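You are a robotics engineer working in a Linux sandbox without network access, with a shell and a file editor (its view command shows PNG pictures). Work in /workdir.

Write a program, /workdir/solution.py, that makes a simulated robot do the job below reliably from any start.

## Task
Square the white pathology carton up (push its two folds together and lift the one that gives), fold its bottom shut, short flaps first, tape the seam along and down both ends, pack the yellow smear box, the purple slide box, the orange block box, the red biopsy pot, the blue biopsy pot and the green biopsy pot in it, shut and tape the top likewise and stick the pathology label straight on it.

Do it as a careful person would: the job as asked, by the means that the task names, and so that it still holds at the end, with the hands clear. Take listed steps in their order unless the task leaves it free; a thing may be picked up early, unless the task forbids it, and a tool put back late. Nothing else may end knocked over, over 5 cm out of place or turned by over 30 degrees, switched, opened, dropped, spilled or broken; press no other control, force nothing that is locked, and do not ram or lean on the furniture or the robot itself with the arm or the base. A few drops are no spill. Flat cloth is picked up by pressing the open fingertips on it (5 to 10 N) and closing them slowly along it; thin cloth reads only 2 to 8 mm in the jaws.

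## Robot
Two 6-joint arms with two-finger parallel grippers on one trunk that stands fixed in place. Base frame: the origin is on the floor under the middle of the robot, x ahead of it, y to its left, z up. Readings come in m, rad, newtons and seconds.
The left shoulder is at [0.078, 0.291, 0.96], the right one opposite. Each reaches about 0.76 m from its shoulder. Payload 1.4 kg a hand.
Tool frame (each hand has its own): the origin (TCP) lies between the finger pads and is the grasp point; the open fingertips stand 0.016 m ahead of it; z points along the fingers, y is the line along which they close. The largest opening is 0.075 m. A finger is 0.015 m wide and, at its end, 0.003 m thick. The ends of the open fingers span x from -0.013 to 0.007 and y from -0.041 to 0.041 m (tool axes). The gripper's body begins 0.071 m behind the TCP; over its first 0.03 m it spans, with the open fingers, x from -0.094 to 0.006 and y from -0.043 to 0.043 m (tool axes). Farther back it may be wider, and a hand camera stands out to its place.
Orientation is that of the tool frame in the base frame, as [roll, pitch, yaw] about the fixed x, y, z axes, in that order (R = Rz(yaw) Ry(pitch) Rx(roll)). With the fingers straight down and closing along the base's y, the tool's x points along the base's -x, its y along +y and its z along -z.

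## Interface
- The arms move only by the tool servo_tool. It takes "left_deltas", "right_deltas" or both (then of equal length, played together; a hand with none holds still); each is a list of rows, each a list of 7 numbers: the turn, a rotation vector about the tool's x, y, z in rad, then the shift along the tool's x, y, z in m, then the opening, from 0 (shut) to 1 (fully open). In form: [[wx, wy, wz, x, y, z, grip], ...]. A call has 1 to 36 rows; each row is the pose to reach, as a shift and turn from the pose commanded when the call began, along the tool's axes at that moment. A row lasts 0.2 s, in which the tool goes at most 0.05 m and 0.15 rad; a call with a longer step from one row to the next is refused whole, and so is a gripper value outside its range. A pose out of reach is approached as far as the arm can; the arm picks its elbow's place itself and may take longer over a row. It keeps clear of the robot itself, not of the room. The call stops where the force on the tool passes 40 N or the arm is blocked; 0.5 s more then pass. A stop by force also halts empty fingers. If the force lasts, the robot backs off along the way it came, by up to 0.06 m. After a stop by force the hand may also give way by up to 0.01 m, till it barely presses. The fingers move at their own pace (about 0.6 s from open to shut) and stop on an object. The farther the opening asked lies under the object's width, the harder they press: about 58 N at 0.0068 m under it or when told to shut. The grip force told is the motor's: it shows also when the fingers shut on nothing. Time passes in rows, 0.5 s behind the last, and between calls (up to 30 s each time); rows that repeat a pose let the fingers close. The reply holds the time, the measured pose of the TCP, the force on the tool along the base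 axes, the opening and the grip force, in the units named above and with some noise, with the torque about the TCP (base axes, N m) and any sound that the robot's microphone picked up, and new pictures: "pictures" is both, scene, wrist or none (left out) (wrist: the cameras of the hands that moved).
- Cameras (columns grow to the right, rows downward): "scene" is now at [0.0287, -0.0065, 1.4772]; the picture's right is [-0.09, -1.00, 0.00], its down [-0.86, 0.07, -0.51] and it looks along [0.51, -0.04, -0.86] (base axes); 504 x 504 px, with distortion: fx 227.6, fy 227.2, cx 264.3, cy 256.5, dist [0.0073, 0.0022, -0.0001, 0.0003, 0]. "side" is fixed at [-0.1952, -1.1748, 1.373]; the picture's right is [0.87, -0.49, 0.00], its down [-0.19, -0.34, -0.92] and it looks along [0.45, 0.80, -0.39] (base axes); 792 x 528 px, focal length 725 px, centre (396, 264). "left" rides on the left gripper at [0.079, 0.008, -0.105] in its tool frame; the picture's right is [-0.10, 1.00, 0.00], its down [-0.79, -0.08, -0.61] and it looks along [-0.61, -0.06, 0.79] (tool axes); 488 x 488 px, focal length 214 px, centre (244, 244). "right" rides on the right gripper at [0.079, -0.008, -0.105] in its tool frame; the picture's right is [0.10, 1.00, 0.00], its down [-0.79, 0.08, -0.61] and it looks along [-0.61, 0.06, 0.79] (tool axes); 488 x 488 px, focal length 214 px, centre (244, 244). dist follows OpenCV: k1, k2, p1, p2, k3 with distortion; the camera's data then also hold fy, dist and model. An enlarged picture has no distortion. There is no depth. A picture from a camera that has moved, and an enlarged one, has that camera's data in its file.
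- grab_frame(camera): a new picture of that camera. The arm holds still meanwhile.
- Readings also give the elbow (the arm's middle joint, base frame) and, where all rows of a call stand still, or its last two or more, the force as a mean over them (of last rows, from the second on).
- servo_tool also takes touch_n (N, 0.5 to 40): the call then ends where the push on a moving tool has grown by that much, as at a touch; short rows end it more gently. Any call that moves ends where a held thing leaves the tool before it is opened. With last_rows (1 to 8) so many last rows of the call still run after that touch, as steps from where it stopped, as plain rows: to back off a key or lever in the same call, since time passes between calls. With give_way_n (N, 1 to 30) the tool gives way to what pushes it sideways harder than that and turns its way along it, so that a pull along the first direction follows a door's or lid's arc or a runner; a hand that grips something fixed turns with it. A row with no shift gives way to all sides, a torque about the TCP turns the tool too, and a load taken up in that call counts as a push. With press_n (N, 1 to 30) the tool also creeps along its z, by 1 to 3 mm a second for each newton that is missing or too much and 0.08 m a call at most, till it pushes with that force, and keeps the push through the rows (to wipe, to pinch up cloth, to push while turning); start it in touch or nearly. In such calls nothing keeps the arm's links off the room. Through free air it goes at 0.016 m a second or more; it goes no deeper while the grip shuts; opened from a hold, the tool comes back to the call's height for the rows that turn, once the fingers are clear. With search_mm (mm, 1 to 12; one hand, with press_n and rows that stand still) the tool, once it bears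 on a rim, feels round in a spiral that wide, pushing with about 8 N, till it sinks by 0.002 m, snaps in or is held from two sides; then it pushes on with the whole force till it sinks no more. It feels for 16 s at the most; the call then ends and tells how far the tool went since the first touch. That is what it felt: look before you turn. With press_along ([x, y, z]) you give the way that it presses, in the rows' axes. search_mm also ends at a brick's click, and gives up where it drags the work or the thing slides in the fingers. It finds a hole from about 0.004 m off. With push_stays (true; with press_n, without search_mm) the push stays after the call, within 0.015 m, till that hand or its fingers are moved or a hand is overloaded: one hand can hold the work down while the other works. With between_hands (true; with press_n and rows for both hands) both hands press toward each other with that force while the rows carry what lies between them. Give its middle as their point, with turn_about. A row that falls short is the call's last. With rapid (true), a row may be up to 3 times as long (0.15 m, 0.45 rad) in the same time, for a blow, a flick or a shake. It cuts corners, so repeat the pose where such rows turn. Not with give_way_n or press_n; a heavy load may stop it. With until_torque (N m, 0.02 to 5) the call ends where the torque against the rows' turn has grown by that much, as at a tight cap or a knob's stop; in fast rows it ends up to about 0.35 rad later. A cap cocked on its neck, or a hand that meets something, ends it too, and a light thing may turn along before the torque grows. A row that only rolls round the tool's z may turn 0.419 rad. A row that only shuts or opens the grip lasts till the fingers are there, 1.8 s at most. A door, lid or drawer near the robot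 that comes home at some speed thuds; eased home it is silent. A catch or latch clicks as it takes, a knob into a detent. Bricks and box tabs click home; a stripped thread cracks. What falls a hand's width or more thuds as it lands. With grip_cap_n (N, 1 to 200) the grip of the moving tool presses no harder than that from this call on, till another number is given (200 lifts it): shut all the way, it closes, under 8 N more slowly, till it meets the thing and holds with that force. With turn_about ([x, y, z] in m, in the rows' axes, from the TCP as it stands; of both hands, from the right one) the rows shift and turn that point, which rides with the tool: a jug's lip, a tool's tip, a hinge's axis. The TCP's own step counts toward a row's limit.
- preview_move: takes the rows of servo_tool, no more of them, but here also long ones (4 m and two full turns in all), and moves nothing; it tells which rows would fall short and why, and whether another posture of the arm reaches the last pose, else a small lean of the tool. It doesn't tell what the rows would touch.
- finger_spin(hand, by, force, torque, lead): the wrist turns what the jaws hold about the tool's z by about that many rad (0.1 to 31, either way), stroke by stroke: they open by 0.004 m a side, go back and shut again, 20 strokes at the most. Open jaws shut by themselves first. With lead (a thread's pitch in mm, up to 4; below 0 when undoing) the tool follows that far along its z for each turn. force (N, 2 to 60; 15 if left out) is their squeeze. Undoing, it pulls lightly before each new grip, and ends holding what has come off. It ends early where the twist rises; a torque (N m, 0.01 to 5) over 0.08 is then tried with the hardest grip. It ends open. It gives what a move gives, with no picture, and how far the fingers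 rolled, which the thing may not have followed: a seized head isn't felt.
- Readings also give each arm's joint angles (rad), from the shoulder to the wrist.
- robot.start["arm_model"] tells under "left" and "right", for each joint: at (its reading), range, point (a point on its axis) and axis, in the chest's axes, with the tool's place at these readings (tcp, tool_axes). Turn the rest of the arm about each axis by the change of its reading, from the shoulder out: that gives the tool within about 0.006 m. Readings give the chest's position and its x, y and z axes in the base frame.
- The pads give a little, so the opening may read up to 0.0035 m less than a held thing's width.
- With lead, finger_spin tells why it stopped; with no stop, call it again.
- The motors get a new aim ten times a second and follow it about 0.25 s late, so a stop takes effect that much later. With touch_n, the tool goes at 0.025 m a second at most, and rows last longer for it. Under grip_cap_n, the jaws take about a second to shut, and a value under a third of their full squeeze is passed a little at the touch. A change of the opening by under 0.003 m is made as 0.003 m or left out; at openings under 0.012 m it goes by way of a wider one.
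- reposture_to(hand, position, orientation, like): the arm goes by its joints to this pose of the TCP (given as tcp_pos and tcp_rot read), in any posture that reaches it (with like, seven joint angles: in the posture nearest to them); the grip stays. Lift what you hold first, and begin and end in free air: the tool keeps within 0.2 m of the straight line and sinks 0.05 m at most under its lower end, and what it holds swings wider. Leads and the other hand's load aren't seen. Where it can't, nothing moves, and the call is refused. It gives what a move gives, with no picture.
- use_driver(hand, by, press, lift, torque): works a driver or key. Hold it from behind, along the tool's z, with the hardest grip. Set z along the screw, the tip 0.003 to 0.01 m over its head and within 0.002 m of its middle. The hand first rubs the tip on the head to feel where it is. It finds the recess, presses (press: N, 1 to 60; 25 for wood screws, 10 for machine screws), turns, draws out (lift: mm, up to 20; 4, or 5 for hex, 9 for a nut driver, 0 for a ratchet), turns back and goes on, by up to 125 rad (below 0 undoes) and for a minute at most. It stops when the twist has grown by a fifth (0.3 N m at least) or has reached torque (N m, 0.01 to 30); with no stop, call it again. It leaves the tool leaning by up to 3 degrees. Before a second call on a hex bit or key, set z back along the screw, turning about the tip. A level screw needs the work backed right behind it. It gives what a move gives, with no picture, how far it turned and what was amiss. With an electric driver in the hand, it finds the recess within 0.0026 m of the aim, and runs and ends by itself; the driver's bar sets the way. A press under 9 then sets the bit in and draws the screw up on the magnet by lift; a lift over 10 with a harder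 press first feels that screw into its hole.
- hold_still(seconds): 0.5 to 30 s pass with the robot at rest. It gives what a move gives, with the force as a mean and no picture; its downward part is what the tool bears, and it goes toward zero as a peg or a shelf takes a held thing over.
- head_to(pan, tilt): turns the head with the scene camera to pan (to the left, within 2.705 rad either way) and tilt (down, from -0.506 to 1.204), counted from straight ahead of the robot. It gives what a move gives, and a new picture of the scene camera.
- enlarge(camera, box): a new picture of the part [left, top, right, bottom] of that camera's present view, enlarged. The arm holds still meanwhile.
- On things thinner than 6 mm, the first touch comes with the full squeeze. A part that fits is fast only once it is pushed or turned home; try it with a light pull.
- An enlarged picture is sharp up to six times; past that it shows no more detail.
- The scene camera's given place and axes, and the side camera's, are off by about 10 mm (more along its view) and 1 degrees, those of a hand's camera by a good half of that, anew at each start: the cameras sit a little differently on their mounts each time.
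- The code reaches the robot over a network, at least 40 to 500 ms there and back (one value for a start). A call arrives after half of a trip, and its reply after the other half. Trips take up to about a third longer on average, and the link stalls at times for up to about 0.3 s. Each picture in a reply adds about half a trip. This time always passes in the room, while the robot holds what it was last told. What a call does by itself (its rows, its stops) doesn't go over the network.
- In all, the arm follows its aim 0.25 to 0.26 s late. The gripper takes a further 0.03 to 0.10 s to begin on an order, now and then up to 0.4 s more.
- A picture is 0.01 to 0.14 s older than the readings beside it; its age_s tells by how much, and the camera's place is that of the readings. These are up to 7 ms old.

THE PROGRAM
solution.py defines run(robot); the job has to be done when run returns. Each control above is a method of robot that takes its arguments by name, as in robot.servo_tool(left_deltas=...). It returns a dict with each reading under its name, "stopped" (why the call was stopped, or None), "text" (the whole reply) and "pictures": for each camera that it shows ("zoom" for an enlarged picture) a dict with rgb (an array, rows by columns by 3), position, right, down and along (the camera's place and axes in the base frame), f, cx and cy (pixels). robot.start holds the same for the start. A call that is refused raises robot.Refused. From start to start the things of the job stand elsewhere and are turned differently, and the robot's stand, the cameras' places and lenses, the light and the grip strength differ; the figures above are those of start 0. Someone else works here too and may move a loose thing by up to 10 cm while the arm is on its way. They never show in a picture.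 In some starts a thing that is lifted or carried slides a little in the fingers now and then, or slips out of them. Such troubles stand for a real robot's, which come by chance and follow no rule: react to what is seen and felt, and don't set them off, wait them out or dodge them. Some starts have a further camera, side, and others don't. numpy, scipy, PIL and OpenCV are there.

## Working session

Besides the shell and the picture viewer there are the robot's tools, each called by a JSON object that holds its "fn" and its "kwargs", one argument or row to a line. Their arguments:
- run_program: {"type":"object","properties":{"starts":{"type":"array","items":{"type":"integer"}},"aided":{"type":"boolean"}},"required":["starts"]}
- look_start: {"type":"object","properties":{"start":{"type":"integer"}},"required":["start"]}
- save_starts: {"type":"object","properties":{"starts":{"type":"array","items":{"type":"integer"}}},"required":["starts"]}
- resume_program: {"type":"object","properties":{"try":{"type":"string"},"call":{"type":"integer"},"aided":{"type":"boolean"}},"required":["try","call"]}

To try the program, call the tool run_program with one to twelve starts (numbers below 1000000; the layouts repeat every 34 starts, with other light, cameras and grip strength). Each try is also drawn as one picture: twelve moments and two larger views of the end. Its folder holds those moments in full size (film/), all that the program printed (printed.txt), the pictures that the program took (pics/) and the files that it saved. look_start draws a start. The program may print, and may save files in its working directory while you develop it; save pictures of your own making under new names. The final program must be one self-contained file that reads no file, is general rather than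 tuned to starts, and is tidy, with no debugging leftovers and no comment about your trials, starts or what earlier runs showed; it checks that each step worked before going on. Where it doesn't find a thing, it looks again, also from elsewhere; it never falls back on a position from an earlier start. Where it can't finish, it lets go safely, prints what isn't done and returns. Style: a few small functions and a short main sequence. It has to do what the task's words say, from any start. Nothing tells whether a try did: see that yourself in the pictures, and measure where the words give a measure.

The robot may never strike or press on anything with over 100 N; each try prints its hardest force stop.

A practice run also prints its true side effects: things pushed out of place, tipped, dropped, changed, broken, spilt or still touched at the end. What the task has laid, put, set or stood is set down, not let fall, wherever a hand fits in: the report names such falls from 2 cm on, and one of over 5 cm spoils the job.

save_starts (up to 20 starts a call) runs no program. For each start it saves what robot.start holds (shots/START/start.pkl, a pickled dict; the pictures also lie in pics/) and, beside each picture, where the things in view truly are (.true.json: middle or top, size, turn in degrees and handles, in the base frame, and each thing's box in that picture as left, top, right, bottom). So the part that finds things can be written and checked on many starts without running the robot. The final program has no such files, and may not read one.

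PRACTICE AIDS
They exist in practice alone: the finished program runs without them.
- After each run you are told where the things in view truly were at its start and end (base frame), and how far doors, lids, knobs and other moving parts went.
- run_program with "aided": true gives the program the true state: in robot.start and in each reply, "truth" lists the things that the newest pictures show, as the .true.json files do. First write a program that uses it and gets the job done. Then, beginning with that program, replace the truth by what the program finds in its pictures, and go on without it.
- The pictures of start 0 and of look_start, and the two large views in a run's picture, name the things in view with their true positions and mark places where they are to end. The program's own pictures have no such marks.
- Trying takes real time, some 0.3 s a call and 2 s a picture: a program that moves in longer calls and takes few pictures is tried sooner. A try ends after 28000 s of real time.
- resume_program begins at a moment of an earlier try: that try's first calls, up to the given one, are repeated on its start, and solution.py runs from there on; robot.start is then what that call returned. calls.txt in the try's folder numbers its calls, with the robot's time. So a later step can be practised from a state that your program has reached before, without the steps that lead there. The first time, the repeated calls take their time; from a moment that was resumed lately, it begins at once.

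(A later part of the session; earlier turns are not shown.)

```bash
cd /workdir && grep -E "r\[2[3-7][0-9] -5[5-9][0-9] 9|l\[2[3-7][0-9] 5[5-9][0-9] 9" runs/118_start53/trace.txt | cut -c1-130; sed -n '/^15[89] /,/^165 /p' runs/118_start53/trace.txt | cut -c1-250; grep -h "bend" runs/11[0-4]_start{87,121,54,88}/log.txt
```

```text
100 calL calibrat:919 l[249 569 999]e[-1 -1 -1]F[0 0 0]w75 q[-96 15 158 116 157 0][0 0 1 0 0 0] 
146 calR calibrat:919 l[250 571 999]e[0 1 -1]F[0 0 0]w75 q[-95 17 155 115 154 10][0 0 0 -1 0 0] 
286 square square_u:1412 l[245 569 966]e[-9 -1 -18]F[0 0 0]w0 q[-101 15 164 109 146 9][-6 -1 9 -6 -8 -1] 
301 stand carry:1473 r[243 -565 990]e[-7 5 -10]F[0 0 0]w75 q[-103 13 160 111 152 -1][-2 -1 5 -1 -2 -1] 
302 stand carry:1473 r[247 -570 998]e[-3 0 -2]F[0 0 0]w75 q[-102 14 156 112 154 0][-1 0 1 0 0 0] 
325 stand overturn:1435 r[257 -572 961]e[7 -2 -39]F[0 0 0]w45 q[-103 21 162 104 146 -1][-2 7 7 -8 -8 -1] 
330 labeltest take_lab:2176 r[258 -576 965]e[3 0 -21]F[0 0 0]w45 q[-103 16 161 107 148 -1][-2 2 5 -5 -6 -1] 
331 labeltest take_lab:2176 r[251 -576 983]e[-3 0 -3]F[0 0 0]w45 q[-102 14 157 112 153 -1][-1 0 1 0 -1 -1] 
351 labeltest labeltes:2312 r[254 -576 985]e[0 0 0]F[0 0 0]w0 q[-101 14 156 112 153 0][0 0 0 0 -1 0] 
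158 square slide_fl:1329 l[361 145 790]e[-1 0 0]F[0 0 0]w0 q[27 35 223 23 117 11][0 0 0 1 0 0] 
159 square slide_fl:1329 l[365 144 791]e[2 -1 1]F[0 0 0]w0 q[27 35 222 22 117 10][0 0 -1 0 0 0] 
160 square slide_fl:1329 l[364 144 790]e[2 -1 0]F[0 0 0]w0 q[27 35 223 22 117 11][0 0 0 -1 0 0] 
161 square slide_fl:1331 l[362 145 753]e[0 1 4]F[0 0 -6]w0 q[26 46 226 8 117 12][0 -1 0 2 0 1] r[289 -43 752]e[-1 -1 3]F[0 0 -6]w0 q[69 39 237 0 143 114][0 -1 0 2 0 0] 
162 square slide_fl:1332 l[409 161 753]e[4 -2 4]F[0 0 -6]w0 q[26 45 233 -15 147 85][-1 -1 0 -1 -2 3] r[483 -6 752]e[2 16 3]F[0 0 -6]w0 q[47 116 90 90 116 14][1 1 -2 -3 -4 0] 
163 square slide_fl:1333 l[421 157 803]e[16 -6 13]F[0 0 0]w0 q[26 30 230 -3 147 86][-1 -2 0 -6 -2 4] r[489 -6 808]e[9 16 18]F[0 0 0]w0 q[46 108 85 100 115 14][0 -3 -1 -4 -6 0] 
166 square slide_fl:1329 l[409 161 795]e[4 -2 5]F[0 0 0]w0 q[27 31 229 3 148 83][-1 -1 0 -1 -1 1] 
167 square slide_fl:1329 l[440 146 805]e[15 -7 15]F[0 0 0]w0 q[21 41 213 5 119 28][-1 -2 1 -7 -3 4] 
168 square slide_fl:1329 r[482 -14 803]e[1 8 13]F[0 0 0]w0 q[46 109 84 105 117 13][0 -1 -1 1 -4 0] 
169 square slide_fl:1329 r[481 -20 789]e[0 2 -1]F[0 0 0]w0 q[46 111 84 104 120 15][0 1 -1 0 0 1] 
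170 square slide_fl:1329 r[393 -30 803]e[10 13 13]F[0 0 0]w0 q[65 34 224 -12 163 97][-1 -1 0 -6 -5 1] 
173 square slide_fl:1329 l[426 151 792]e[1 -2 2]F[0 0 0]w0 q[21 44 211 12 120 24][0 0 -1 0 -2 0] 
174 square slide_fl:1329 l[432 150 795]e[7 -3 5]F[0 0 0]w0 q[21 44 211 10 120 25][0 0 -1 -2 -2 1] 
175 square slide_fl:1329 r[390 -37 797]e[7 6 7]F[0 0 0]w0 q[66 34 225 -9 167 97][0 -1 1 -4 0 1] 
176 square slide_fl:1329 r[384 -42 792]e[1 1 2]F[0 0 0]w0 q[66 35 224 -5 167 96][0 0 0 0 0 -1] 
177 square slide_fl:1329 r[388 -39 795]e[5 4 5]F[0 0 0]w0 q[66 35 224 -7 167 96][0 0 0 -2 -1 -1] 
178 square slide_fl:1329 l[427 151 791]e[2 -2 1]F[0 0 0]w0 q[21 44 213 10 121 25][0 0 1 -2 -1 1] r[388 -38 795]e[5 5 5]F[0 0 0]w0 q[66 35 224 -7 167 98][0 0 0 -2 -1 1] 
179 square slide_fl:1329 l[429 152 792]e[4 -1 2]F[0 0 0]w0 q[21 44 212 10 122 25][0 0 0 -1 0 1] r[388 -38 795]e[5 5 5]F[0 0 0]w0 q[66 35 224 -7 167 97][0 0 0 -2 -1 1] 
180 square slide_fl:1329 l[427 154 791]e[2 1 1]F[0 0 0]w0 q[21 44 212 11 123 25][0 0 0 0 1 1] r[383 -42 790]e[-1 1 0]F[0 0 0]w0 q[66 35 225 -7 167 96][0 0 1 -2 0 0] 
181 square slide_fl:1331 l[431 153 755]e[6 1 6]F[0 0 -6]w0 q[22 54 214 -3 124 25][0 -2 -1 0 2 1] r[384 -39 753]e[1 4 4]F[0 0 -6]w0 q[67 48 226 -21 167 96][0 -1 -1 1 -1 0] 
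182 square slide_fl:1332 l[426 174 754]e[8 6 5]F[0 0 -6]w0 q[24 46 231 -19 149 68][0 -1 -2 2 4 1] r[432 -24 752]e[-34 2 3]F[0 0 -6]w0 q[51 70 181 15 130 45][1 -2 0 14 -6 2] 
183 square slide_fl:1333 l[423 168 796]e[4 0 6]F[0 0 0]w0 q[24 32 230 -5 146 69][0 -1 0 -1 1 2] r[457 -13 797]e[-9 13 7]F[0 0 0]w0 q[51 61 179 14 130 45][1 -1 0 0 -6 1] 
186 square slide_fl:1329 l[449 163 804]e[16 -7 14]F[0 0 0]w0 q[17 41 215 2 123 37][-1 -2 1 -7 -3 5] 
187 square slide_fl:1329 r[464 -24 793]e[-2 2 3]F[0 0 0]w0 q[50 62 179 15 135 44][0 -1 0 0 -1 0] 
188 square slide_fl:1329 r[425 -17 805]e[9 13 15]F[0 0 0]w0 q[60 44 208 -7 153 82][-1 -2 1 -6 -5 1] 
191 square slide_fl:1329 l[433 167 793]e[0 -3 3]F[0 0 0]w0 q[18 42 214 8 124 33][0 -1 0 0 -2 0] 
192 square slide_fl:1329 l[437 167 794]e[4 -2 4]F[0 0 0]w0 q[17 42 214 7 124 33][0 -1 0 -1 -2 1] 
193 square slide_fl:1329 r[423 -24 799]e[7 6 9]F[0 0 0]w0 q[61 44 208 -4 157 81][0 -2 1 -4 -1 1] 
194 square slide_fl:1329 r[417 -29 793]e[1 0 3]F[0 0 0]w0 q[61 45 207 0 158 81][0 0 0 1 0 0] 
195 square slide_fl:1329 r[420 -26 796]e[4 4 6]F[0 0 0]w0 q[61 45 208 -2 157 81][0 -1 0 -1 -1 0] 
196 square slide_fl:1329 l[438 167 794]e[5 -2 4]F[0 0 0]w0 q[18 42 214 7 125 33][0 0 0 -1 -1 1] r[420 -25 796]e[4 5 6]F[0 0 0]w0 q[61 45 207 -2 157 81][0 -1 0 -1 -1 0] 
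197 square slide_fl:1329 l[434 168 791]e[1 -1 1]F[0 0 0]w0 q[18 42 215 7 125 33][0 0 1 -1 -1 1] r[417 -27 793]e[1 3 3]F[0 0 0]w0 q[61 45 208 -2 157 81][0 -1 0 -1 -1 0] 
198 square slide_fl:1329 l[435 170 791]e[2 0 1]F[0 0 0]w0 q[18 42 215 7 126 33][0 0 1 -1 0 1] r[417 -27 793]e[1 3 3]F[0 0 0]w0 q[61 45 208 -2 157 81][0 -1 0 -1 -1 0] 
199 square slide_fl:1331 l[440 170 753]e[7 1 4]F[0 0 -6]w0 q[18 54 216 -7 127 33][0 0 -1 0 1 0] r[419 -24 754]e[3 6 5]F[0 0 -6]w0 q[61 57 210 -16 158 81][0 0 -1 0 -1 0] 
200 square slide_fl:1332 l[440 172 754]e[9 2 5]F[0 0 -6]w0 q[20 51 224 -17 138 55][-1 -1 -1 -1 1 2] r[424 -24 752]e[-29 5 3]F[0 0 -6]w0 q[54 65 192 5 137 59][1 -2 0 11 -7 2] 
201 square slide_fl:1333 l[437 169 794]e[6 -1 4]F[0 0 0]w0 q[21 38 222 -1 137 56][0 -1 0 -2 0 3] r[451 -17 795]e[-2 13 5]F[0 0 0]w0 q[53 57 189 5 138 58][0 0 0 -3 -6 1] 
204 square slide_fl:1329 l[449 163 805]e[15 -7 15]F[0 0 0]w0 q[17 41 214 2 124 37][0 -2 0 -6 -2 4] 
205 square slide_fl:1329 r[455 -28 792]e[2 2 2]F[0 0 0]w0 q[52 57 189 7 143 57][0 0 0 -1 0 0] 
206 square slide_fl:1329 r[429 -16 804]e[10 13 14]F[0 0 0]w0 q[59 45 207 -7 152 81][-1 -1 0 -7 -5 1] 
209 square slide_fl:1329 l[437 166 793]e[3 -4 3]F[0 0 0]w0 q[18 43 214 7 125 34][0 0 0 -1 -2 1] 
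210 square slide_fl:1329 l[440 165 794]e[6 -4 4]F[0 0 0]w0 q[18 43 214 6 124 34][0 0 0 -2 -2 1] 
211 square slide_fl:1329 r[425 -25 798]e[7 5 8]F[0 0 0]w0 q[60 45 208 -4 157 81][0 -1 1 -4 -1 1] 
212 square slide_fl:1329 r[419 -29 792]e[1 1 2]F[0 0 0]w0 q[61 46 206 0 158 80][0 0 -1 1 0 -1] 
213 square slide_fl:1329 r[423 -25 795]e[5 5 5]F[0 0 0]w0 q[60 46 206 -2 157 80][0 0 -1 -1 -1 0] 
214 square slide_fl:1329 l[437 167 792]e[2 -2 2]F[0 0 0]w0 q[17 43 215 6 125 34][0 0 1 -2 -2 1] r[421 -25 795]e[3 5 5]F[0 0 0]w0 q[61 46 207 -2 157 82][0 0 0 -1 -1 1] 
215 square slide_fl:1329 l[437 170 791]e[3 0 1]F[0 0 0]w0 q[18 43 214 7 127 34][0 0 0 -2 0 1] r[418 -27 791]e[0 3 1]F[0 0 0]w0 q[60 46 208 -2 157 81][0 0 1 -2 -1 1] 
216 square slide_fl:1329 l[436 169 791]e[1 0 1]F[0 0 0]w0 q[18 43 214 8 126 34][0 0 0 0 0 0] r[419 -28 791]e[0 2 1]F[0 0 0]w0 q[60 46 208 -2 157 80][0 0 1 -1 -1 0] 
217 square slide_fl:1331 l[438 169 753]e[4 0 4]F[0 0 -6]w0 q[18 54 216 -6 127 33][0 -1 -1 0 1 0] r[420 -25 754]e[2 5 5]F[0 0 -6]w0 q[61 58 209 -15 157 80][0 -1 -1 0 -1 0] 
218 square slide_fl:1332 l[439 171 754]e[7 1 5]F[0 0 -6]w0 q[20 51 223 -15 137 53][0 -1 -1 0 1 1] r[425 -25 752]e[-28 4 3]F[0 0 -6]w0 q[53 65 192 4 137 58][1 -2 0 10 -7 1] 
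219 square slide_fl:1333 l[437 170 797]e[5 0 7]F[0 0 0]w0 q[20 37 221 1 137 54][0 -2 0 0 0 1] r[450 -17 799]e[-2 13 9]F[0 0 0]w0 q[53 55 190 5 138 58][0 -1 0 -2 -6 0] 
222 square slide_fl:1329 l[450 163 805]e[15 -7 15]F[0 0 0]w0 q[17 41 214 3 124 38][0 -2 0 -6 -2 4] 
223 square slide_fl:1329 r[453 -28 793]e[0 1 3]F[0 0 0]w0 q[52 56 189 8 143 57][0 -1 0 0 0 0] 
224 square slide_fl:1329 r[430 -16 805]e[9 14 15]F[0 0 0]w0 q[59 45 206 -6 152 81][-1 -2 0 -6 -5 2] 
227 square slide_fl:1329 l[438 167 792]e[3 -3 2]F[0 0 0]w0 q[18 43 214 7 125 34][0 0 0 -1 -2 1] 
228 square slide_fl:1329 l[438 167 792]e[3 -3 2]F[0 0 0]w0 q[17 43 214 7 125 34][0 0 0 -1 -2 1] 
229 square slide_fl:1329 r[428 -22 801]e[8 7 11]F[0 0 0]w0 q[60 45 205 -2 157 80][0 -2 -1 -2 0 1] 
230 square slide_fl:1329 r[422 -27 793]e[2 2 3]F[0 0 0]w0 q[60 46 206 -1 157 79][0 0 0 -1 0 0] 
231 square slide_fl:1329 r[422 -25 794]e[2 4 4]F[0 0 0]w0 q[60 46 206 -1 156 79][0 -1 0 -1 -1 0] 
232 square slide_fl:1329 l[437 169 790]e[2 -1 0]F[0 0 0]w0 q[18 43 214 6 126 34][0 0 1 -2 0 1] r[422 -25 794]e[2 4 4]F[0 0 0]w0 q[60 46 206 -1 156 79][0 0 0 -1 -1 0] 
233 square slide_fl:1329 l[438 169 791]e[3 -1 1]F[0 0 0]w0 q[18 43 214 7 126 34][0 0 0 -2 0 1] r[422 -26 793]e[2 4 3]F[0 0 0]w0 q[60 46 206 -2 156 79][0 0 0 -1 -1 0] 
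234 square slide_fl:1329 l[438 169 793]e[3 -1 3]F[0 0 0]w0 q[18 43 213 8 126 34][0 0 -1 0 0 1] r[422 -26 793]e[1 3 3]F[0 0 0]w0 q[60 46 206 -2 156 79][0 0 0 -2 -1 0] 
235 square slide_fl:1331 l[439 170 753]e[4 0 4]F[0 0 -6]w0 q[18 54 216 -5 127 34][0 -1 -1 1 1 1] r[423 -23 754]e[3 6 5]F[0 0 -6]w0 q[61 58 208 -16 156 79][0 0 -1 -1 -1 0] 
236 square slide_fl:1332 l[438 172 754]e[6 2 5]F[0 0 -6]w0 q[20 51 223 -14 137 53][-1 -1 -1 0 1 2] r[429 -23 752]e[-23 6 3]F[0 0 -6]w0 q[54 65 192 2 138 60][1 -2 0 8 -6 2] 
237 square slide_fl:1333 l[439 168 800]e[7 -1 10]F[0 0 0]w0 q[20 37 221 0 136 54][0 -2 0 -1 0 2] r[452 -18 798]e[0 12 8]F[0 0 0]w0 q[53 56 190 5 139 60][0 -1 0 -3 -5 2] 
240 square touch_fo:1356 l[430 166 793]e[3 1 4]F[0 0 0]w0 q[20 38 220 2 136 53][0 -1 -1 1 0 1] 
241 square touch_fo:1356 l[381 252 798]e[14 -6 5]F[0 0 0]w0 q[-25 29 255 -27 91 50][1 2 3 -14 -3 8] 
242 square touch_fo:1356 r[452 -63 778]e[1 1 3]F[0 0 0]w0 q[52 56 190 7 144 58][0 -1 0 0 0 0] 
243 square touch_fo:1356 r[501 -99 802]e[9 17 12]F[0 0 0]w75 q[37 65 161 37 124 22][0 -2 0 -5 -7 3] 
246 square touch_fo:1356 l[374 256 798]e[7 -2 5]F[0 0 0]w0 q[-26 27 254 -19 92 42][0 -1 2 -6 -2 0] 
247 square touch_fo:1356 l[368 258 794]e[1 -1 1]F[0 0 0]w0 q[-26 27 252 -13 94 41][0 0 0 0 -1 -1] 
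248 square touch_fo:1356 l[382 258 795]e[15 0 2]F[0 0 0]w0 q[-26 29 254 -26 93 46][0 2 2 -13 -1 4] 
249 square touch_fo:1356 r[492 -110 793]e[1 7 3]F[0 0 0]w75 q[37 66 161 42 126 19][0 0 0 -1 -4 -1] 
250 square touch_fo:1356 r[493 -109 793]e[1 7 3]F[0 0 0]w75 q[37 66 161 42 126 19][0 0 0 -1 -4 0] 
251 square touch_fo:1356 l[373 257 794]e[6 -1 1]F[0 0 0]w0 q[-26 28 254 -20 93 45][0 1 2 -8 -1 3] r[492 -111 792]e[0 6 2]F[0 0 0]w75 q[37 67 160 43 128 21][0 0 -1 0 -3 2] 
252 square touch_fo:1356 l[366 256 795]e[0 -2 2]F[0 0 0]w0 q[-26 27 252 -12 93 42][0 0 0 0 -1 0] r[493 -116 790]e[1 0 0]F[0 0 0]w75 q[37 66 161 42 131 20][0 0 0 -1 0 1] 
253 square touch_fo:1356 l[368 257 795]e[1 -1 2]F[0 0 0]w0 q[-26 27 252 -13 94 42][0 0 0 -1 -1 0] r[492 -118 789]e[0 -1 -1]F[0 0 0]w75 q[37 67 161 43 130 18][0 0 0 0 0 -1] 
254 square touch_fo:1357 l[367 256 760]e[0 -2 -3]F[0 0 0]w0 q[-25 42 254 -29 94 41][0 2 0 -1 0 0] r[501 -114 765]e[9 3 5]F[0 0 0]w75 q[37 72 163 32 131 18][0 0 -1 -2 0 -1] 
255 square touch_fo:1358 l[367 257 762]e[0 -1 -1]F[0 0 0]w0 q[-25 41 254 -27 94 42][0 1 0 0 0 0] r[497 -115 762]e[5 2 2]F[0 0 0]w75 q[37 72 165 32 131 19][0 0 0 -2 0 0] 
256 square touch_fo:1358 l[366 257 762]e[0 -1 -1]F[0 0 0]w0 q[-26 41 254 -28 94 42][0 0 0 0 0 0] r[490 -116 760]e[-2 0 0]F[0 0 0]w75 q[37 72 165 34 131 19][0 0 0 0 0 0] 
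257 square touch_fo:1359 l[367 258 742]e[0 0 -1]F[0 0 -3]w0 q[-25 50 254 -37 95 42][0 0 0 0 0 0] r[491 -115 739]e[-1 1 -1]F[0 0 -3]w75 q[38 77 166 27 131 20][0 0 0 0 0 1] 
258 square touch_fo:1362 r[491 -115 744]e[-1 0 -2]F[0 0 0]w75 q[38 76 165 29 131 20][0 1 0 0 0 1] 
259 square touch_fo:1365 r[493 -114 750]e[2 2 3]F[0 0 0]w75 q[38 75 165 29 130 19][0 -1 0 0 0 0] 
260 square touch_fo:1365 r[492 -114 748]e[0 2 2]F[0 0 0]w75 q[38 75 165 29 130 19][0 0 0 0 0 0] 
261 square touch_fo:1362 r[491 -111 748]e[1 1 1]F[0 0 0]w75 q[38 75 166 29 131 20][0 0 0 0 0 0] 
262 square touch_fo:1365 r[491 -111 749]e[0 1 3]F[0 0 0]w75 q[38 75 165 30 131 21][0 0 -1 1 0 0] 
263 square touch_fo:1365 r[491 -111 747]e[1 1 0]F[0 0 0]w75 q[39 76 165 30 131 20][0 0 -1 0 0 0] 
264 square touch_fo:1362 r[490 -108 745]e[1 0 -1]F[0 0 0]w75 q[39 76 165 28 131 21][0 0 0 -1 0 0] 
265 square touch_fo:1365 r[488 -108 746]e[-1 -1 0]F[0 0 0]w75 q[39 75 166 29 132 21][0 0 0 0 0 0] 
266 square touch_fo:1362 r[488 -104 747]e[1 -2 1]F[0 0 0]w75 q[40 75 166 28 133 23][0 0 0 -1 1 0] 
267 square touch_fo:1362 r[487 -98 746]e[2 -1 0]F[0 0 0]w75 q[42 76 165 28 133 24][0 0 0 -1 1 0] 
268 square touch_fo:1366 l[367 257 743]e[-1 2 0]F[0 0 -3]w0 q[-25 50 254 -37 95 44][-1 0 0 1 0 1] 
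269 square touch_fo:1367 l[367 255 743]e[-1 1 1]F[1 -4 -2]w0 q[-25 50 254 -37 95 45][-1 0 0 1 0 1] r[488 -94 747]e[3 3 1]F[-1 4 0]w75 q[42 76 165 27 132 24][0 0 0 -1 0 0] 
270 square gives:1382 l[370 255 744]e[2 0 1]F[3 -8 -3]w0 q[-25 50 254 -40 94 45][0 0 0 -1 -1 1] r[480 -95 759]e[-8 -2 -3]F[-3 8 0]w75 q[42 73 163 35 132 24][0 0 1 1 -1 0] 
271 square gives:1382 l[372 253 744]e[4 -1 2]F[3 -10 -3]w0 q[-24 51 254 -41 94 45][0 0 0 -2 -1 1] r[479 -95 762]e[-9 -2 -5]F[-3 10 -1]w75 q[43 73 163 37 132 24][0 0 2 1 -1 0] 
272 square gives:1382 l[372 251 744]e[4 -3 2]F[4 -13 -3]w0 q[-23 51 254 -41 94 45][1 0 0 -2 -1 2] r[482 -92 773]e[-6 0 1]F[-4 13 -1]w75 q[43 70 162 37 132 24][0 -1 2 0 -1 0] 
273 square gives:1382 l[371 250 744]e[4 -4 2]F[5 -16 -3]w0 q[-23 51 254 -41 94 45][1 0 0 -2 -1 2] r[482 -91 776]e[-5 1 1]F[-5 16 -1]w75 q[43 70 162 38 131 25][0 -1 2 0 -1 0] 
274 square gives:1382 l[371 249 745]e[3 -5 2]F[6 -18 -3]w0 q[-23 51 255 -42 94 46][1 0 1 -4 -1 3] r[483 -88 780]e[-5 3 4]F[-6 18 -2]w75 q[43 69 162 38 131 25][0 -2 2 0 -1 0] 
275 square gives:1382 l[371 248 745]e[3 -7 3]F[7 -21 -3]w0 q[-23 51 255 -42 94 47][1 1 0 -3 -2 3] r[483 -86 784]e[-4 6 9]F[-7 21 -2]w75 q[43 68 161 38 131 25][1 -3 1 0 -2 1] 
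276 square gives:1382 l[372 248 745]e[4 -6 2]F[6 -19 -3]w0 q[-23 51 255 -43 94 47][1 1 1 -4 -1 4] r[483 -84 794]e[-4 4 7]F[-6 19 -2]w75 q[44 66 160 41 131 25][0 -3 2 -1 -2 0] 
277 square gives:1382 l[372 250 744]e[4 -4 2]F[5 -14 -3]w0 q[-23 51 255 -43 94 47][1 1 1 -4 -1 3] r[483 -82 807]e[-2 2 6]F[-5 14 -2]w75 q[45 64 158 46 132 25][0 -2 2 0 -2 -1] 
278 square gives:1382 l[372 251 743]e[4 -4 1]F[4 -11 -3]w0 q[-23 51 255 -43 95 47][1 1 1 -4 0 3] r[480 -76 822]e[-2 0 7]F[-4 11 -2]w75 q[46 62 156 49 133 27][0 -3 2 -1 -1 -1] 
279 square gives:1382 l[372 251 743]e[4 -3 1]F[3 -9 -3]w0 q[-23 51 255 -42 95 46][1 1 0 -4 0 3] r[478 -67 837]e[-1 -2 6]F[-3 9 -2]w75 q[48 60 153 53 134 29][-1 -3 3 -2 -1 -1] 
280 square gives:1382 l[372 252 743]e[4 -3 1]F[2 -7 -3]w0 q[-24 51 255 -42 95 46][1 1 0 -4 0 3] r[474 -56 850]e[1 -6 5]F[-2 7 -2]w75 q[51 59 148 59 136 32][-1 -3 3 -2 -1 -2] 
281 square gives:1382 l[372 252 743]e[4 -3 1]F[2 -6 -3]w0 q[-24 51 254 -42 95 46][1 1 0 -3 0 3] r[469 -39 866]e[1 -6 8]F[-2 6 -2]w75 q[55 59 143 63 138 35][-1 -4 3 -2 0 -2] 
282 square square_u:1406 l[372 253 743]e[4 -1 0]F[1 -2 -3]w0 q[-24 51 254 -41 95 45][1 1 0 -3 0 2] r[441 45 892]e[4 -16 7]F[-1 2 -8]w75 q[75 70 114 80 150 52][-1 -5 6 -1 4 -3] 
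283 square square_u:1407 r[440 49 891]e[5 -19 7]F[0 0 -10]w75 q[76 72 110 82 151 53][-2 -4 4 0 4 -4] 
285 square square_u:1409 l[358 280 787]e[0 -3 4]F[0 0 0]w0 q[-35 30 253 -11 89 32][0 -2 1 -1 -1 1] 
286 square square_u:1412 l[245 569 966]e[-9 -1 -18]F[0 0 0]w0 q[-101 15 164 109 146 9][-6 -1 9 -6 -8 -1] 
287 square square_u:1413 r[413 115 868]e[-4 -5 3]F[0 0 -10]w75 q[88 87 93 83 153 64][1 -4 6 -2 2 -2] 
288 square square_u:1414 r[416 129 851]e[11 -29 19]F[0 0 -8]w75 q[92 99 78 89 162 68][-2 -7 5 4 8 -4] 
289 square square_u:1414 r[416 129 851]e[11 -29 19]F[0 0 -8]w75 q[92 99 78 89 162 68][-2 -7 5 4 8 -4] 
291 square square_u:1416 r[442 24 895]e[-3 -12 10]F[0 0 -2]w75 q[71 65 121 79 145 49][-1 -5 5 0 1 -2] 
292 square square_u:1417 r[458 -27 938]e[-3 -15 3]F[0 0 0]w75 q[59 56 117 92 140 39][-2 -6 8 -3 0 -3] 
293 square square_u:1418 r[466 -16 952]e[6 -5 17]F[0 0 0]w75 q[60 59 108 95 140 40][-1 -3 -1 1 0 -2] 
294 square square_u:1418 r[461 -11 937]e[0 1 2]F[0 0 0]w75 q[61 63 108 95 140 42][0 0 -1 1 0 0] 
295 square square_u:1418 r[228 -592 943]e[8 1 -41]F[0 0 0]w75 q[-103 21 163 104 146 -1][-2 7 7 -8 -8 -1] 
301 stand carry:1473 r[243 -565 990]e[-7 5 -10]F[0 0 0]w75 q[-103 13 160 111 152 -1][-2 -1 5 -1 -2 -1] 
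302 stand carry:1473 r[247 -570 998]e[-3 0 -2]F[0 0 0]w75 q[-102 14 156 112 154 0][-1 0 1 0 0 0] 
303 stand carry:1473 r[464 -208 1003]e[181 -301 103]F[0 0 0]w75 q[43 6 181 56 193 -51][-98 -41 -8 43 -43 19] 
304 stand carry:1473 r[288 96 919]e[5 3 20]F[0 0 0]w75 q[140 41 194 2 237 -73][-1 -6 5 -11 1 -4] 
307 stand carry:1473 r[286 100 907]e[3 7 7]F[0 0 0]w75 q[140 46 189 8 236 -69][0 -1 0 -4 0 0] 
308 stand carry:1473 r[284 96 904]e[1 3 4]F[0 0 0]w75 q[140 47 189 12 236 -69][0 -1 0 -1 0 1] 
309 stand carry:1473 r[285 96 900]e[2 3 0]F[0 0 0]w75 q[140 46 194 3 237 -70][0 -1 4 -10 0 0] 
310 stand carry:1473 r[284 93 900]e[1 0 0]F[0 0 0]w75 q[140 46 192 7 236 -70][0 -1 3 -6 0 -1] 
311 stand carry:1473 r[284 93 904]e[1 1 4]F[0 0 0]w75 q[141 46 189 13 236 -70][0 -1 0 0 0 -1] 
312 stand carry:1473 r[283 93 904]e[0 0 4]F[0 0 0]w75 q[141 46 189 13 236 -70][0 -1 0 1 0 0] 
313 stand carry:1474 r[318 105 938]e[-3 0 13]F[0 0 0]w75 q[132 44 178 17 230 -80][0 -4 1 1 -1 -1] 
314 stand carry:1475 r[319 106 942]e[-2 0 17]F[0 0 0]w7 q[132 44 178 18 230 -81][0 -4 0 2 -1 -1] 
315 stand carry:1476 r[324 -40 1059]e[-10 -17 6]F[0 0 0]w3 q[103 4 154 106 184 -91][-2 -8 5 1 -4 -1] 
317 stand carry:1478 r[326 -35 1034]e[-8 -11 11]F[0 0 0]w3 q[103 4 165 95 183 -91][-2 -7 3 2 -5 -1] 
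318 stand release:393 r[327 -34 1034]e[-8 -11 11]F[0 0 0]w30 q[103 3 166 94 183 -91][-2 -7 3 1 -5 -1] 
319 stand release:394 r[327 -34 1034]e[-7 -11 11]F[0 0 0]w30 q[103 3 166 94 183 -91][-2 -7 3 1 -5 -1] 
320 stand carry:1480 r[485 31 995]e[-12 -5 15]F[0 0 0]w30 q[79 74 80 113 169 -111][0 -8 7 0 -5 0] 
321 stand carry:1481 r[462 12 1061]e[-11 -16 27]F[0 0 0]w45 q[80 64 72 128 169 -109][-2 -14 12 -3 -5 0] 
322 stand overturn:1435 r[465 22 1052]e[-8 -6 18]F[0 0 0]w45 q[82 69 66 129 174 -110][0 -8 7 -2 -1 0] 
323 stand overturn:1435 r[470 25 1022]e[-3 -3 -13]F[0 0 0]w45 q[82 76 65 130 175 -110][0 -1 6 -1 1 0] 
324 stand overturn:1435 r[394 -486 1022]e[144 84 22]F[0 0 0]w45 q[-52 21 140 110 150 -39][49 7 -16 -2 -3 -39] 
325 stand overturn:1435 r[257 -572 961]e[7 -2 -39]F[0 0 0]w45 q[-103 21 162 104 146 -1][-2 7 7 -8 -8 -1] 
330 labeltest take_lab:2176 r[258 -576 965]e[3 0 -21]F[0 0 0]w45 q[-103 16 161 107 148 -1][-2 2 5 -5 -6 -1] 
331 labeltest take_lab:2176 r[251 -576 983]e[-3 0 -3]F[0 0 0]w45 q[-102 14 157 112 153 -1][-1 0 1 0 -1 -1] 
332 labeltest take_lab:2176 r[275 -363 856]e[9 8 -19]F[0 0 0]w60 q[-43 -65 275 55 165 169][-4 8 6 -12 -11 0] 
334 labeltest take_lab:2176 r[271 -373 872]e[5 -2 -4]F[0 0 0]w60 q[-41 -76 274 61 173 170][-2 -3 5 -7 -3 0] 
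335 labeltest take_lab:2176 r[262 -361 851]e[-1 6 -21]F[0 0 0]w60 q[-40 -70 277 60 170 172][-4 5 6 -8 -7 1] 
336 labeltest take_lab:2176 r[264 -361 864]e[0 6 -9]F[0 0 0]w60 q[-40 -76 275 64 171 169][-3 -1 4 -4 -6 -2] 
337 labeltest take_lab:2176 r[262 -366 870]e[-1 1 -3]F[0 0 0]w60 q[-37 -76 272 67 176 170][0 -1 1 -1 -1 -1] 
338 labeltest take_lab:2176 r[264 -367 874]e[0 -1 1]F[0 0 0]w60 q[-37 -75 271 68 177 171][0 0 0 0 0 0] 
339 labeltest take_lab:2178 r[290 -376 807]e[15 4 0]F[0 0 0]w60 q[-36 -37 286 15 177 170][7 8 -4 -3 3 5] 
340 labeltest take_lab:2179 r[280 -379 801]e[4 2 -6]F[0 0 0]w60 q[-40 -38 288 15 176 167][3 8 -1 -3 1 2] 
341 labeltest take_lab:2179 r[263 -387 822]e[-12 -7 15]F[0 0 0]w60 q[-45 -59 288 33 178 161][-2 -14 -2 14 4 -5] 
343 labeltest take_lab:2181 r[260 -387 821]e[-15 -7 14]F[0 0 0]w26 q[-45 -59 288 34 178 160][-2 -14 -2 15 4 -5] 
344 labeltest take_lab:2182 r[261 -388 833]e[-15 -7 17]F[0 0 0]w26 q[-45 -63 284 41 179 160][-2 -14 -3 15 4 -5] 
345 labeltest take_lab:2183 r[260 -388 835]e[-16 -7 16]F[0 0 0]w0 q[-45 -65 284 43 179 160][-2 -14 -2 15 5 -5] 
347 labeltest take_lab:2185 r[267 -393 956]e[-36 1 19]F[0 0 0]w0 q[-46 -69 236 95 179 159][-2 -15 -2 16 6 -5] 
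349 labeltest labeltes:2312 r[281 -393 933]e[-21 1 -4]F[0 0 0]w0 q[-45 -56 237 88 177 161][-1 -2 -1 9 3 -4] 
350 labeltest labeltes:2312 r[301 -396 937]e[-2 -2 0]F[0 0 0]w0 q[-44 -54 238 80 174 165][0 0 -1 1 1 0] 
351 labeltest labeltes:2312 r[254 -576 985]e[0 0 0]F[0 0 0]w0 q[-101 14 156 112 153 0][0 0 0 0 -1 0] grep: runs/11[0-4]_start87/log.txt: No such file or directory
grep: runs/11[0-4]_start121/log.txt: No such file or directory
grep: runs/11[0-4]_start54/log.txt: No such file or directory
grep: runs/11[0-4]_start88/log.txt: No such file or directory
```

```bash
cd /workdir && for r in runs/113_* runs/112_*; do echo -n "$r $(grep -c 'out of reach, appr' $r/log.txt): "; grep -E "r\[2[3-7][0-9] -5[5-9][0-9] (9|10)" $r/trace.txt | tail -1 | grep -o "e\[[^]]*\]" | tr '\n' ' '; grep -E "l\[2[3-7][0-9] 5[5-9][0-9] (9|10)" $r/trace.txt | tail -1 | grep -o "e\[[^]]*\]"| tr '\n' ' '; echo; done
```

```text
runs/113_start106 : 
runs/113_start110 : 
runs/113_start111 : 
runs/113_start116 : 
runs/113_start120 : 
runs/113_start121 : 
runs/113_start123 : 
runs/113_start124 : 
runs/113_start129 : 
runs/113_start130 : 
runs/113_start131 : 
runs/113_start132 : 
runs/112_start106 : 
runs/112_start109 : 
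runs/112_start110 : 
runs/112_start112 : 
runs/112_start113 : 
runs/112_start115 : 
runs/112_start116 : 
runs/112_start118 : 
runs/112_start119 : 
runs/112_start120 : 
runs/112_start124 : 
runs/112_start126 : grep: runs/113_start106/log.txt: No such file or directory
grep: runs/113_start106/trace.txt: No such file or directory
grep: runs/113_start106/trace.txt: No such file or directory
grep: runs/113_start110/log.txt: No such file or directory
grep: runs/113_start110/trace.txt: No such file or directory
grep: runs/113_start110/trace.txt: No such file or directory
grep: runs/113_start111/log.txt: No such file or directory
grep: runs/113_start111/trace.txt: No such file or directory
grep: runs/113_start111/trace.txt: No such file or directory
grep: runs/113_start116/log.txt: No such file or directory
grep: runs/113_start116/trace.txt: No such file or directory
grep: runs/113_start116/trace.txt: No such file or directory
grep: runs/113_start120/log.txt: No such file or directory
grep: runs/113_start120/trace.txt: No such file or directory
grep: runs/113_start120/trace.txt: No such file or directory
grep: runs/113_start121/log.txt: No such file or directory
grep: runs/113_start121/trace.txt: No such file or directory
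grep: runs/113_start121/trace.txt: No such file or directory
grep: runs/113_start123/log.txt: No such file or directory
grep: runs/113_start123/trace.txt: No such file or directory
grep: runs/113_start123/trace.txt: No such file or directory
grep: runs/113_start124/log.txt: No such file or directory
grep: runs/113_start124/trace.txt: No such file or directory
grep: runs/113_start124/trace.txt: No such file or directory
grep: runs/113_start129/log.txt: No such file or directory
grep: runs/113_start129/trace.txt: No such file or directory
grep: runs/113_start129/trace.txt: No such file or directory
grep: runs/113_start130/log.txt: No such file or directory
grep: runs/113_start130/trace.txt: No such file or directory
grep: runs/113_start130/trace.txt: No such file or directory
grep: runs/113_start131/log.txt: No such file or directory
grep: runs/113_start131/trace.txt: No such file or directory
grep: runs/113_start131/trace.txt: No such file or directory
grep: runs/113_start132/log.txt: No such file or directory
grep: runs/113_start132/trace.txt: No such file or directory
grep: runs/113_start132/trace.txt: No such file or directory
grep: runs/112_start106/log.txt: No such file or directory
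grep: runs/112_start106/trace.txt: No such file or directory
grep: runs/112_start106/trace.txt: No such file or directory
grep: runs/112_start109/log.txt: No such file or directory
grep: runs/112_start109/trace.txt: No such file or directory
grep: runs/112_start109/trace.txt: No such file or directory
grep: runs/112_start110/log.txt: No such file or directory
grep: runs/112_start110/trace.txt: No such file or directory
grep: runs/112_start110/trace.txt: No such file or directory
grep: runs/112_start112/log.txt: No such file or directory
grep: runs/112_start112/trace.txt: No such file or directory
grep: runs/112_start112/trace.txt: No such file or directory
grep: runs/112_start113/log.txt: No such file or directory
grep: runs/112_start113/trace.txt: No such file or directory
grep: runs/112_start113/trace.txt: No such file or directory
grep: runs/112_start115/log.txt: No such file or directory
grep: runs/112_start115/trace.txt: No such file or directory
grep: runs/112_start115/trace.txt: No such file or directory
grep: runs/112_start116/log.txt: No such file or directory
grep: runs/112_start116/trace.txt: No such file or directory
grep: runs/112_start116/trace.txt: No such file or directory
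grep: runs/112_start118/log.txt: No such file or directory
grep: runs/112_start118/trace.txt: No such file or directory
grep: runs/112_start118/trace.txt: No such file or directory
grep: runs/112_start119/log.txt: No such file or directory
grep: runs/112_start119/trace.txt: No such file or directory
grep: runs/112_start119/trace.txt: No such file or directory
grep: runs/112_start120/log.txt: No such file or directory
grep: runs/112_start120/trace.txt: No such file or directory
grep: runs/112_start120/trace.txt: No such file or directory
grep: runs/112_start124/log.txt: No such file or directory
grep: runs/112_start124/trace.txt: No such file or directory
grep: runs/112_start124/trace.txt: No such file or directory
grep: runs/112_start126/log.txt: No such file or directory
grep: runs/112_start126/trace.txt: No such file or directory
grep: runs/112_start126/trace.txt: No such file or directory
```

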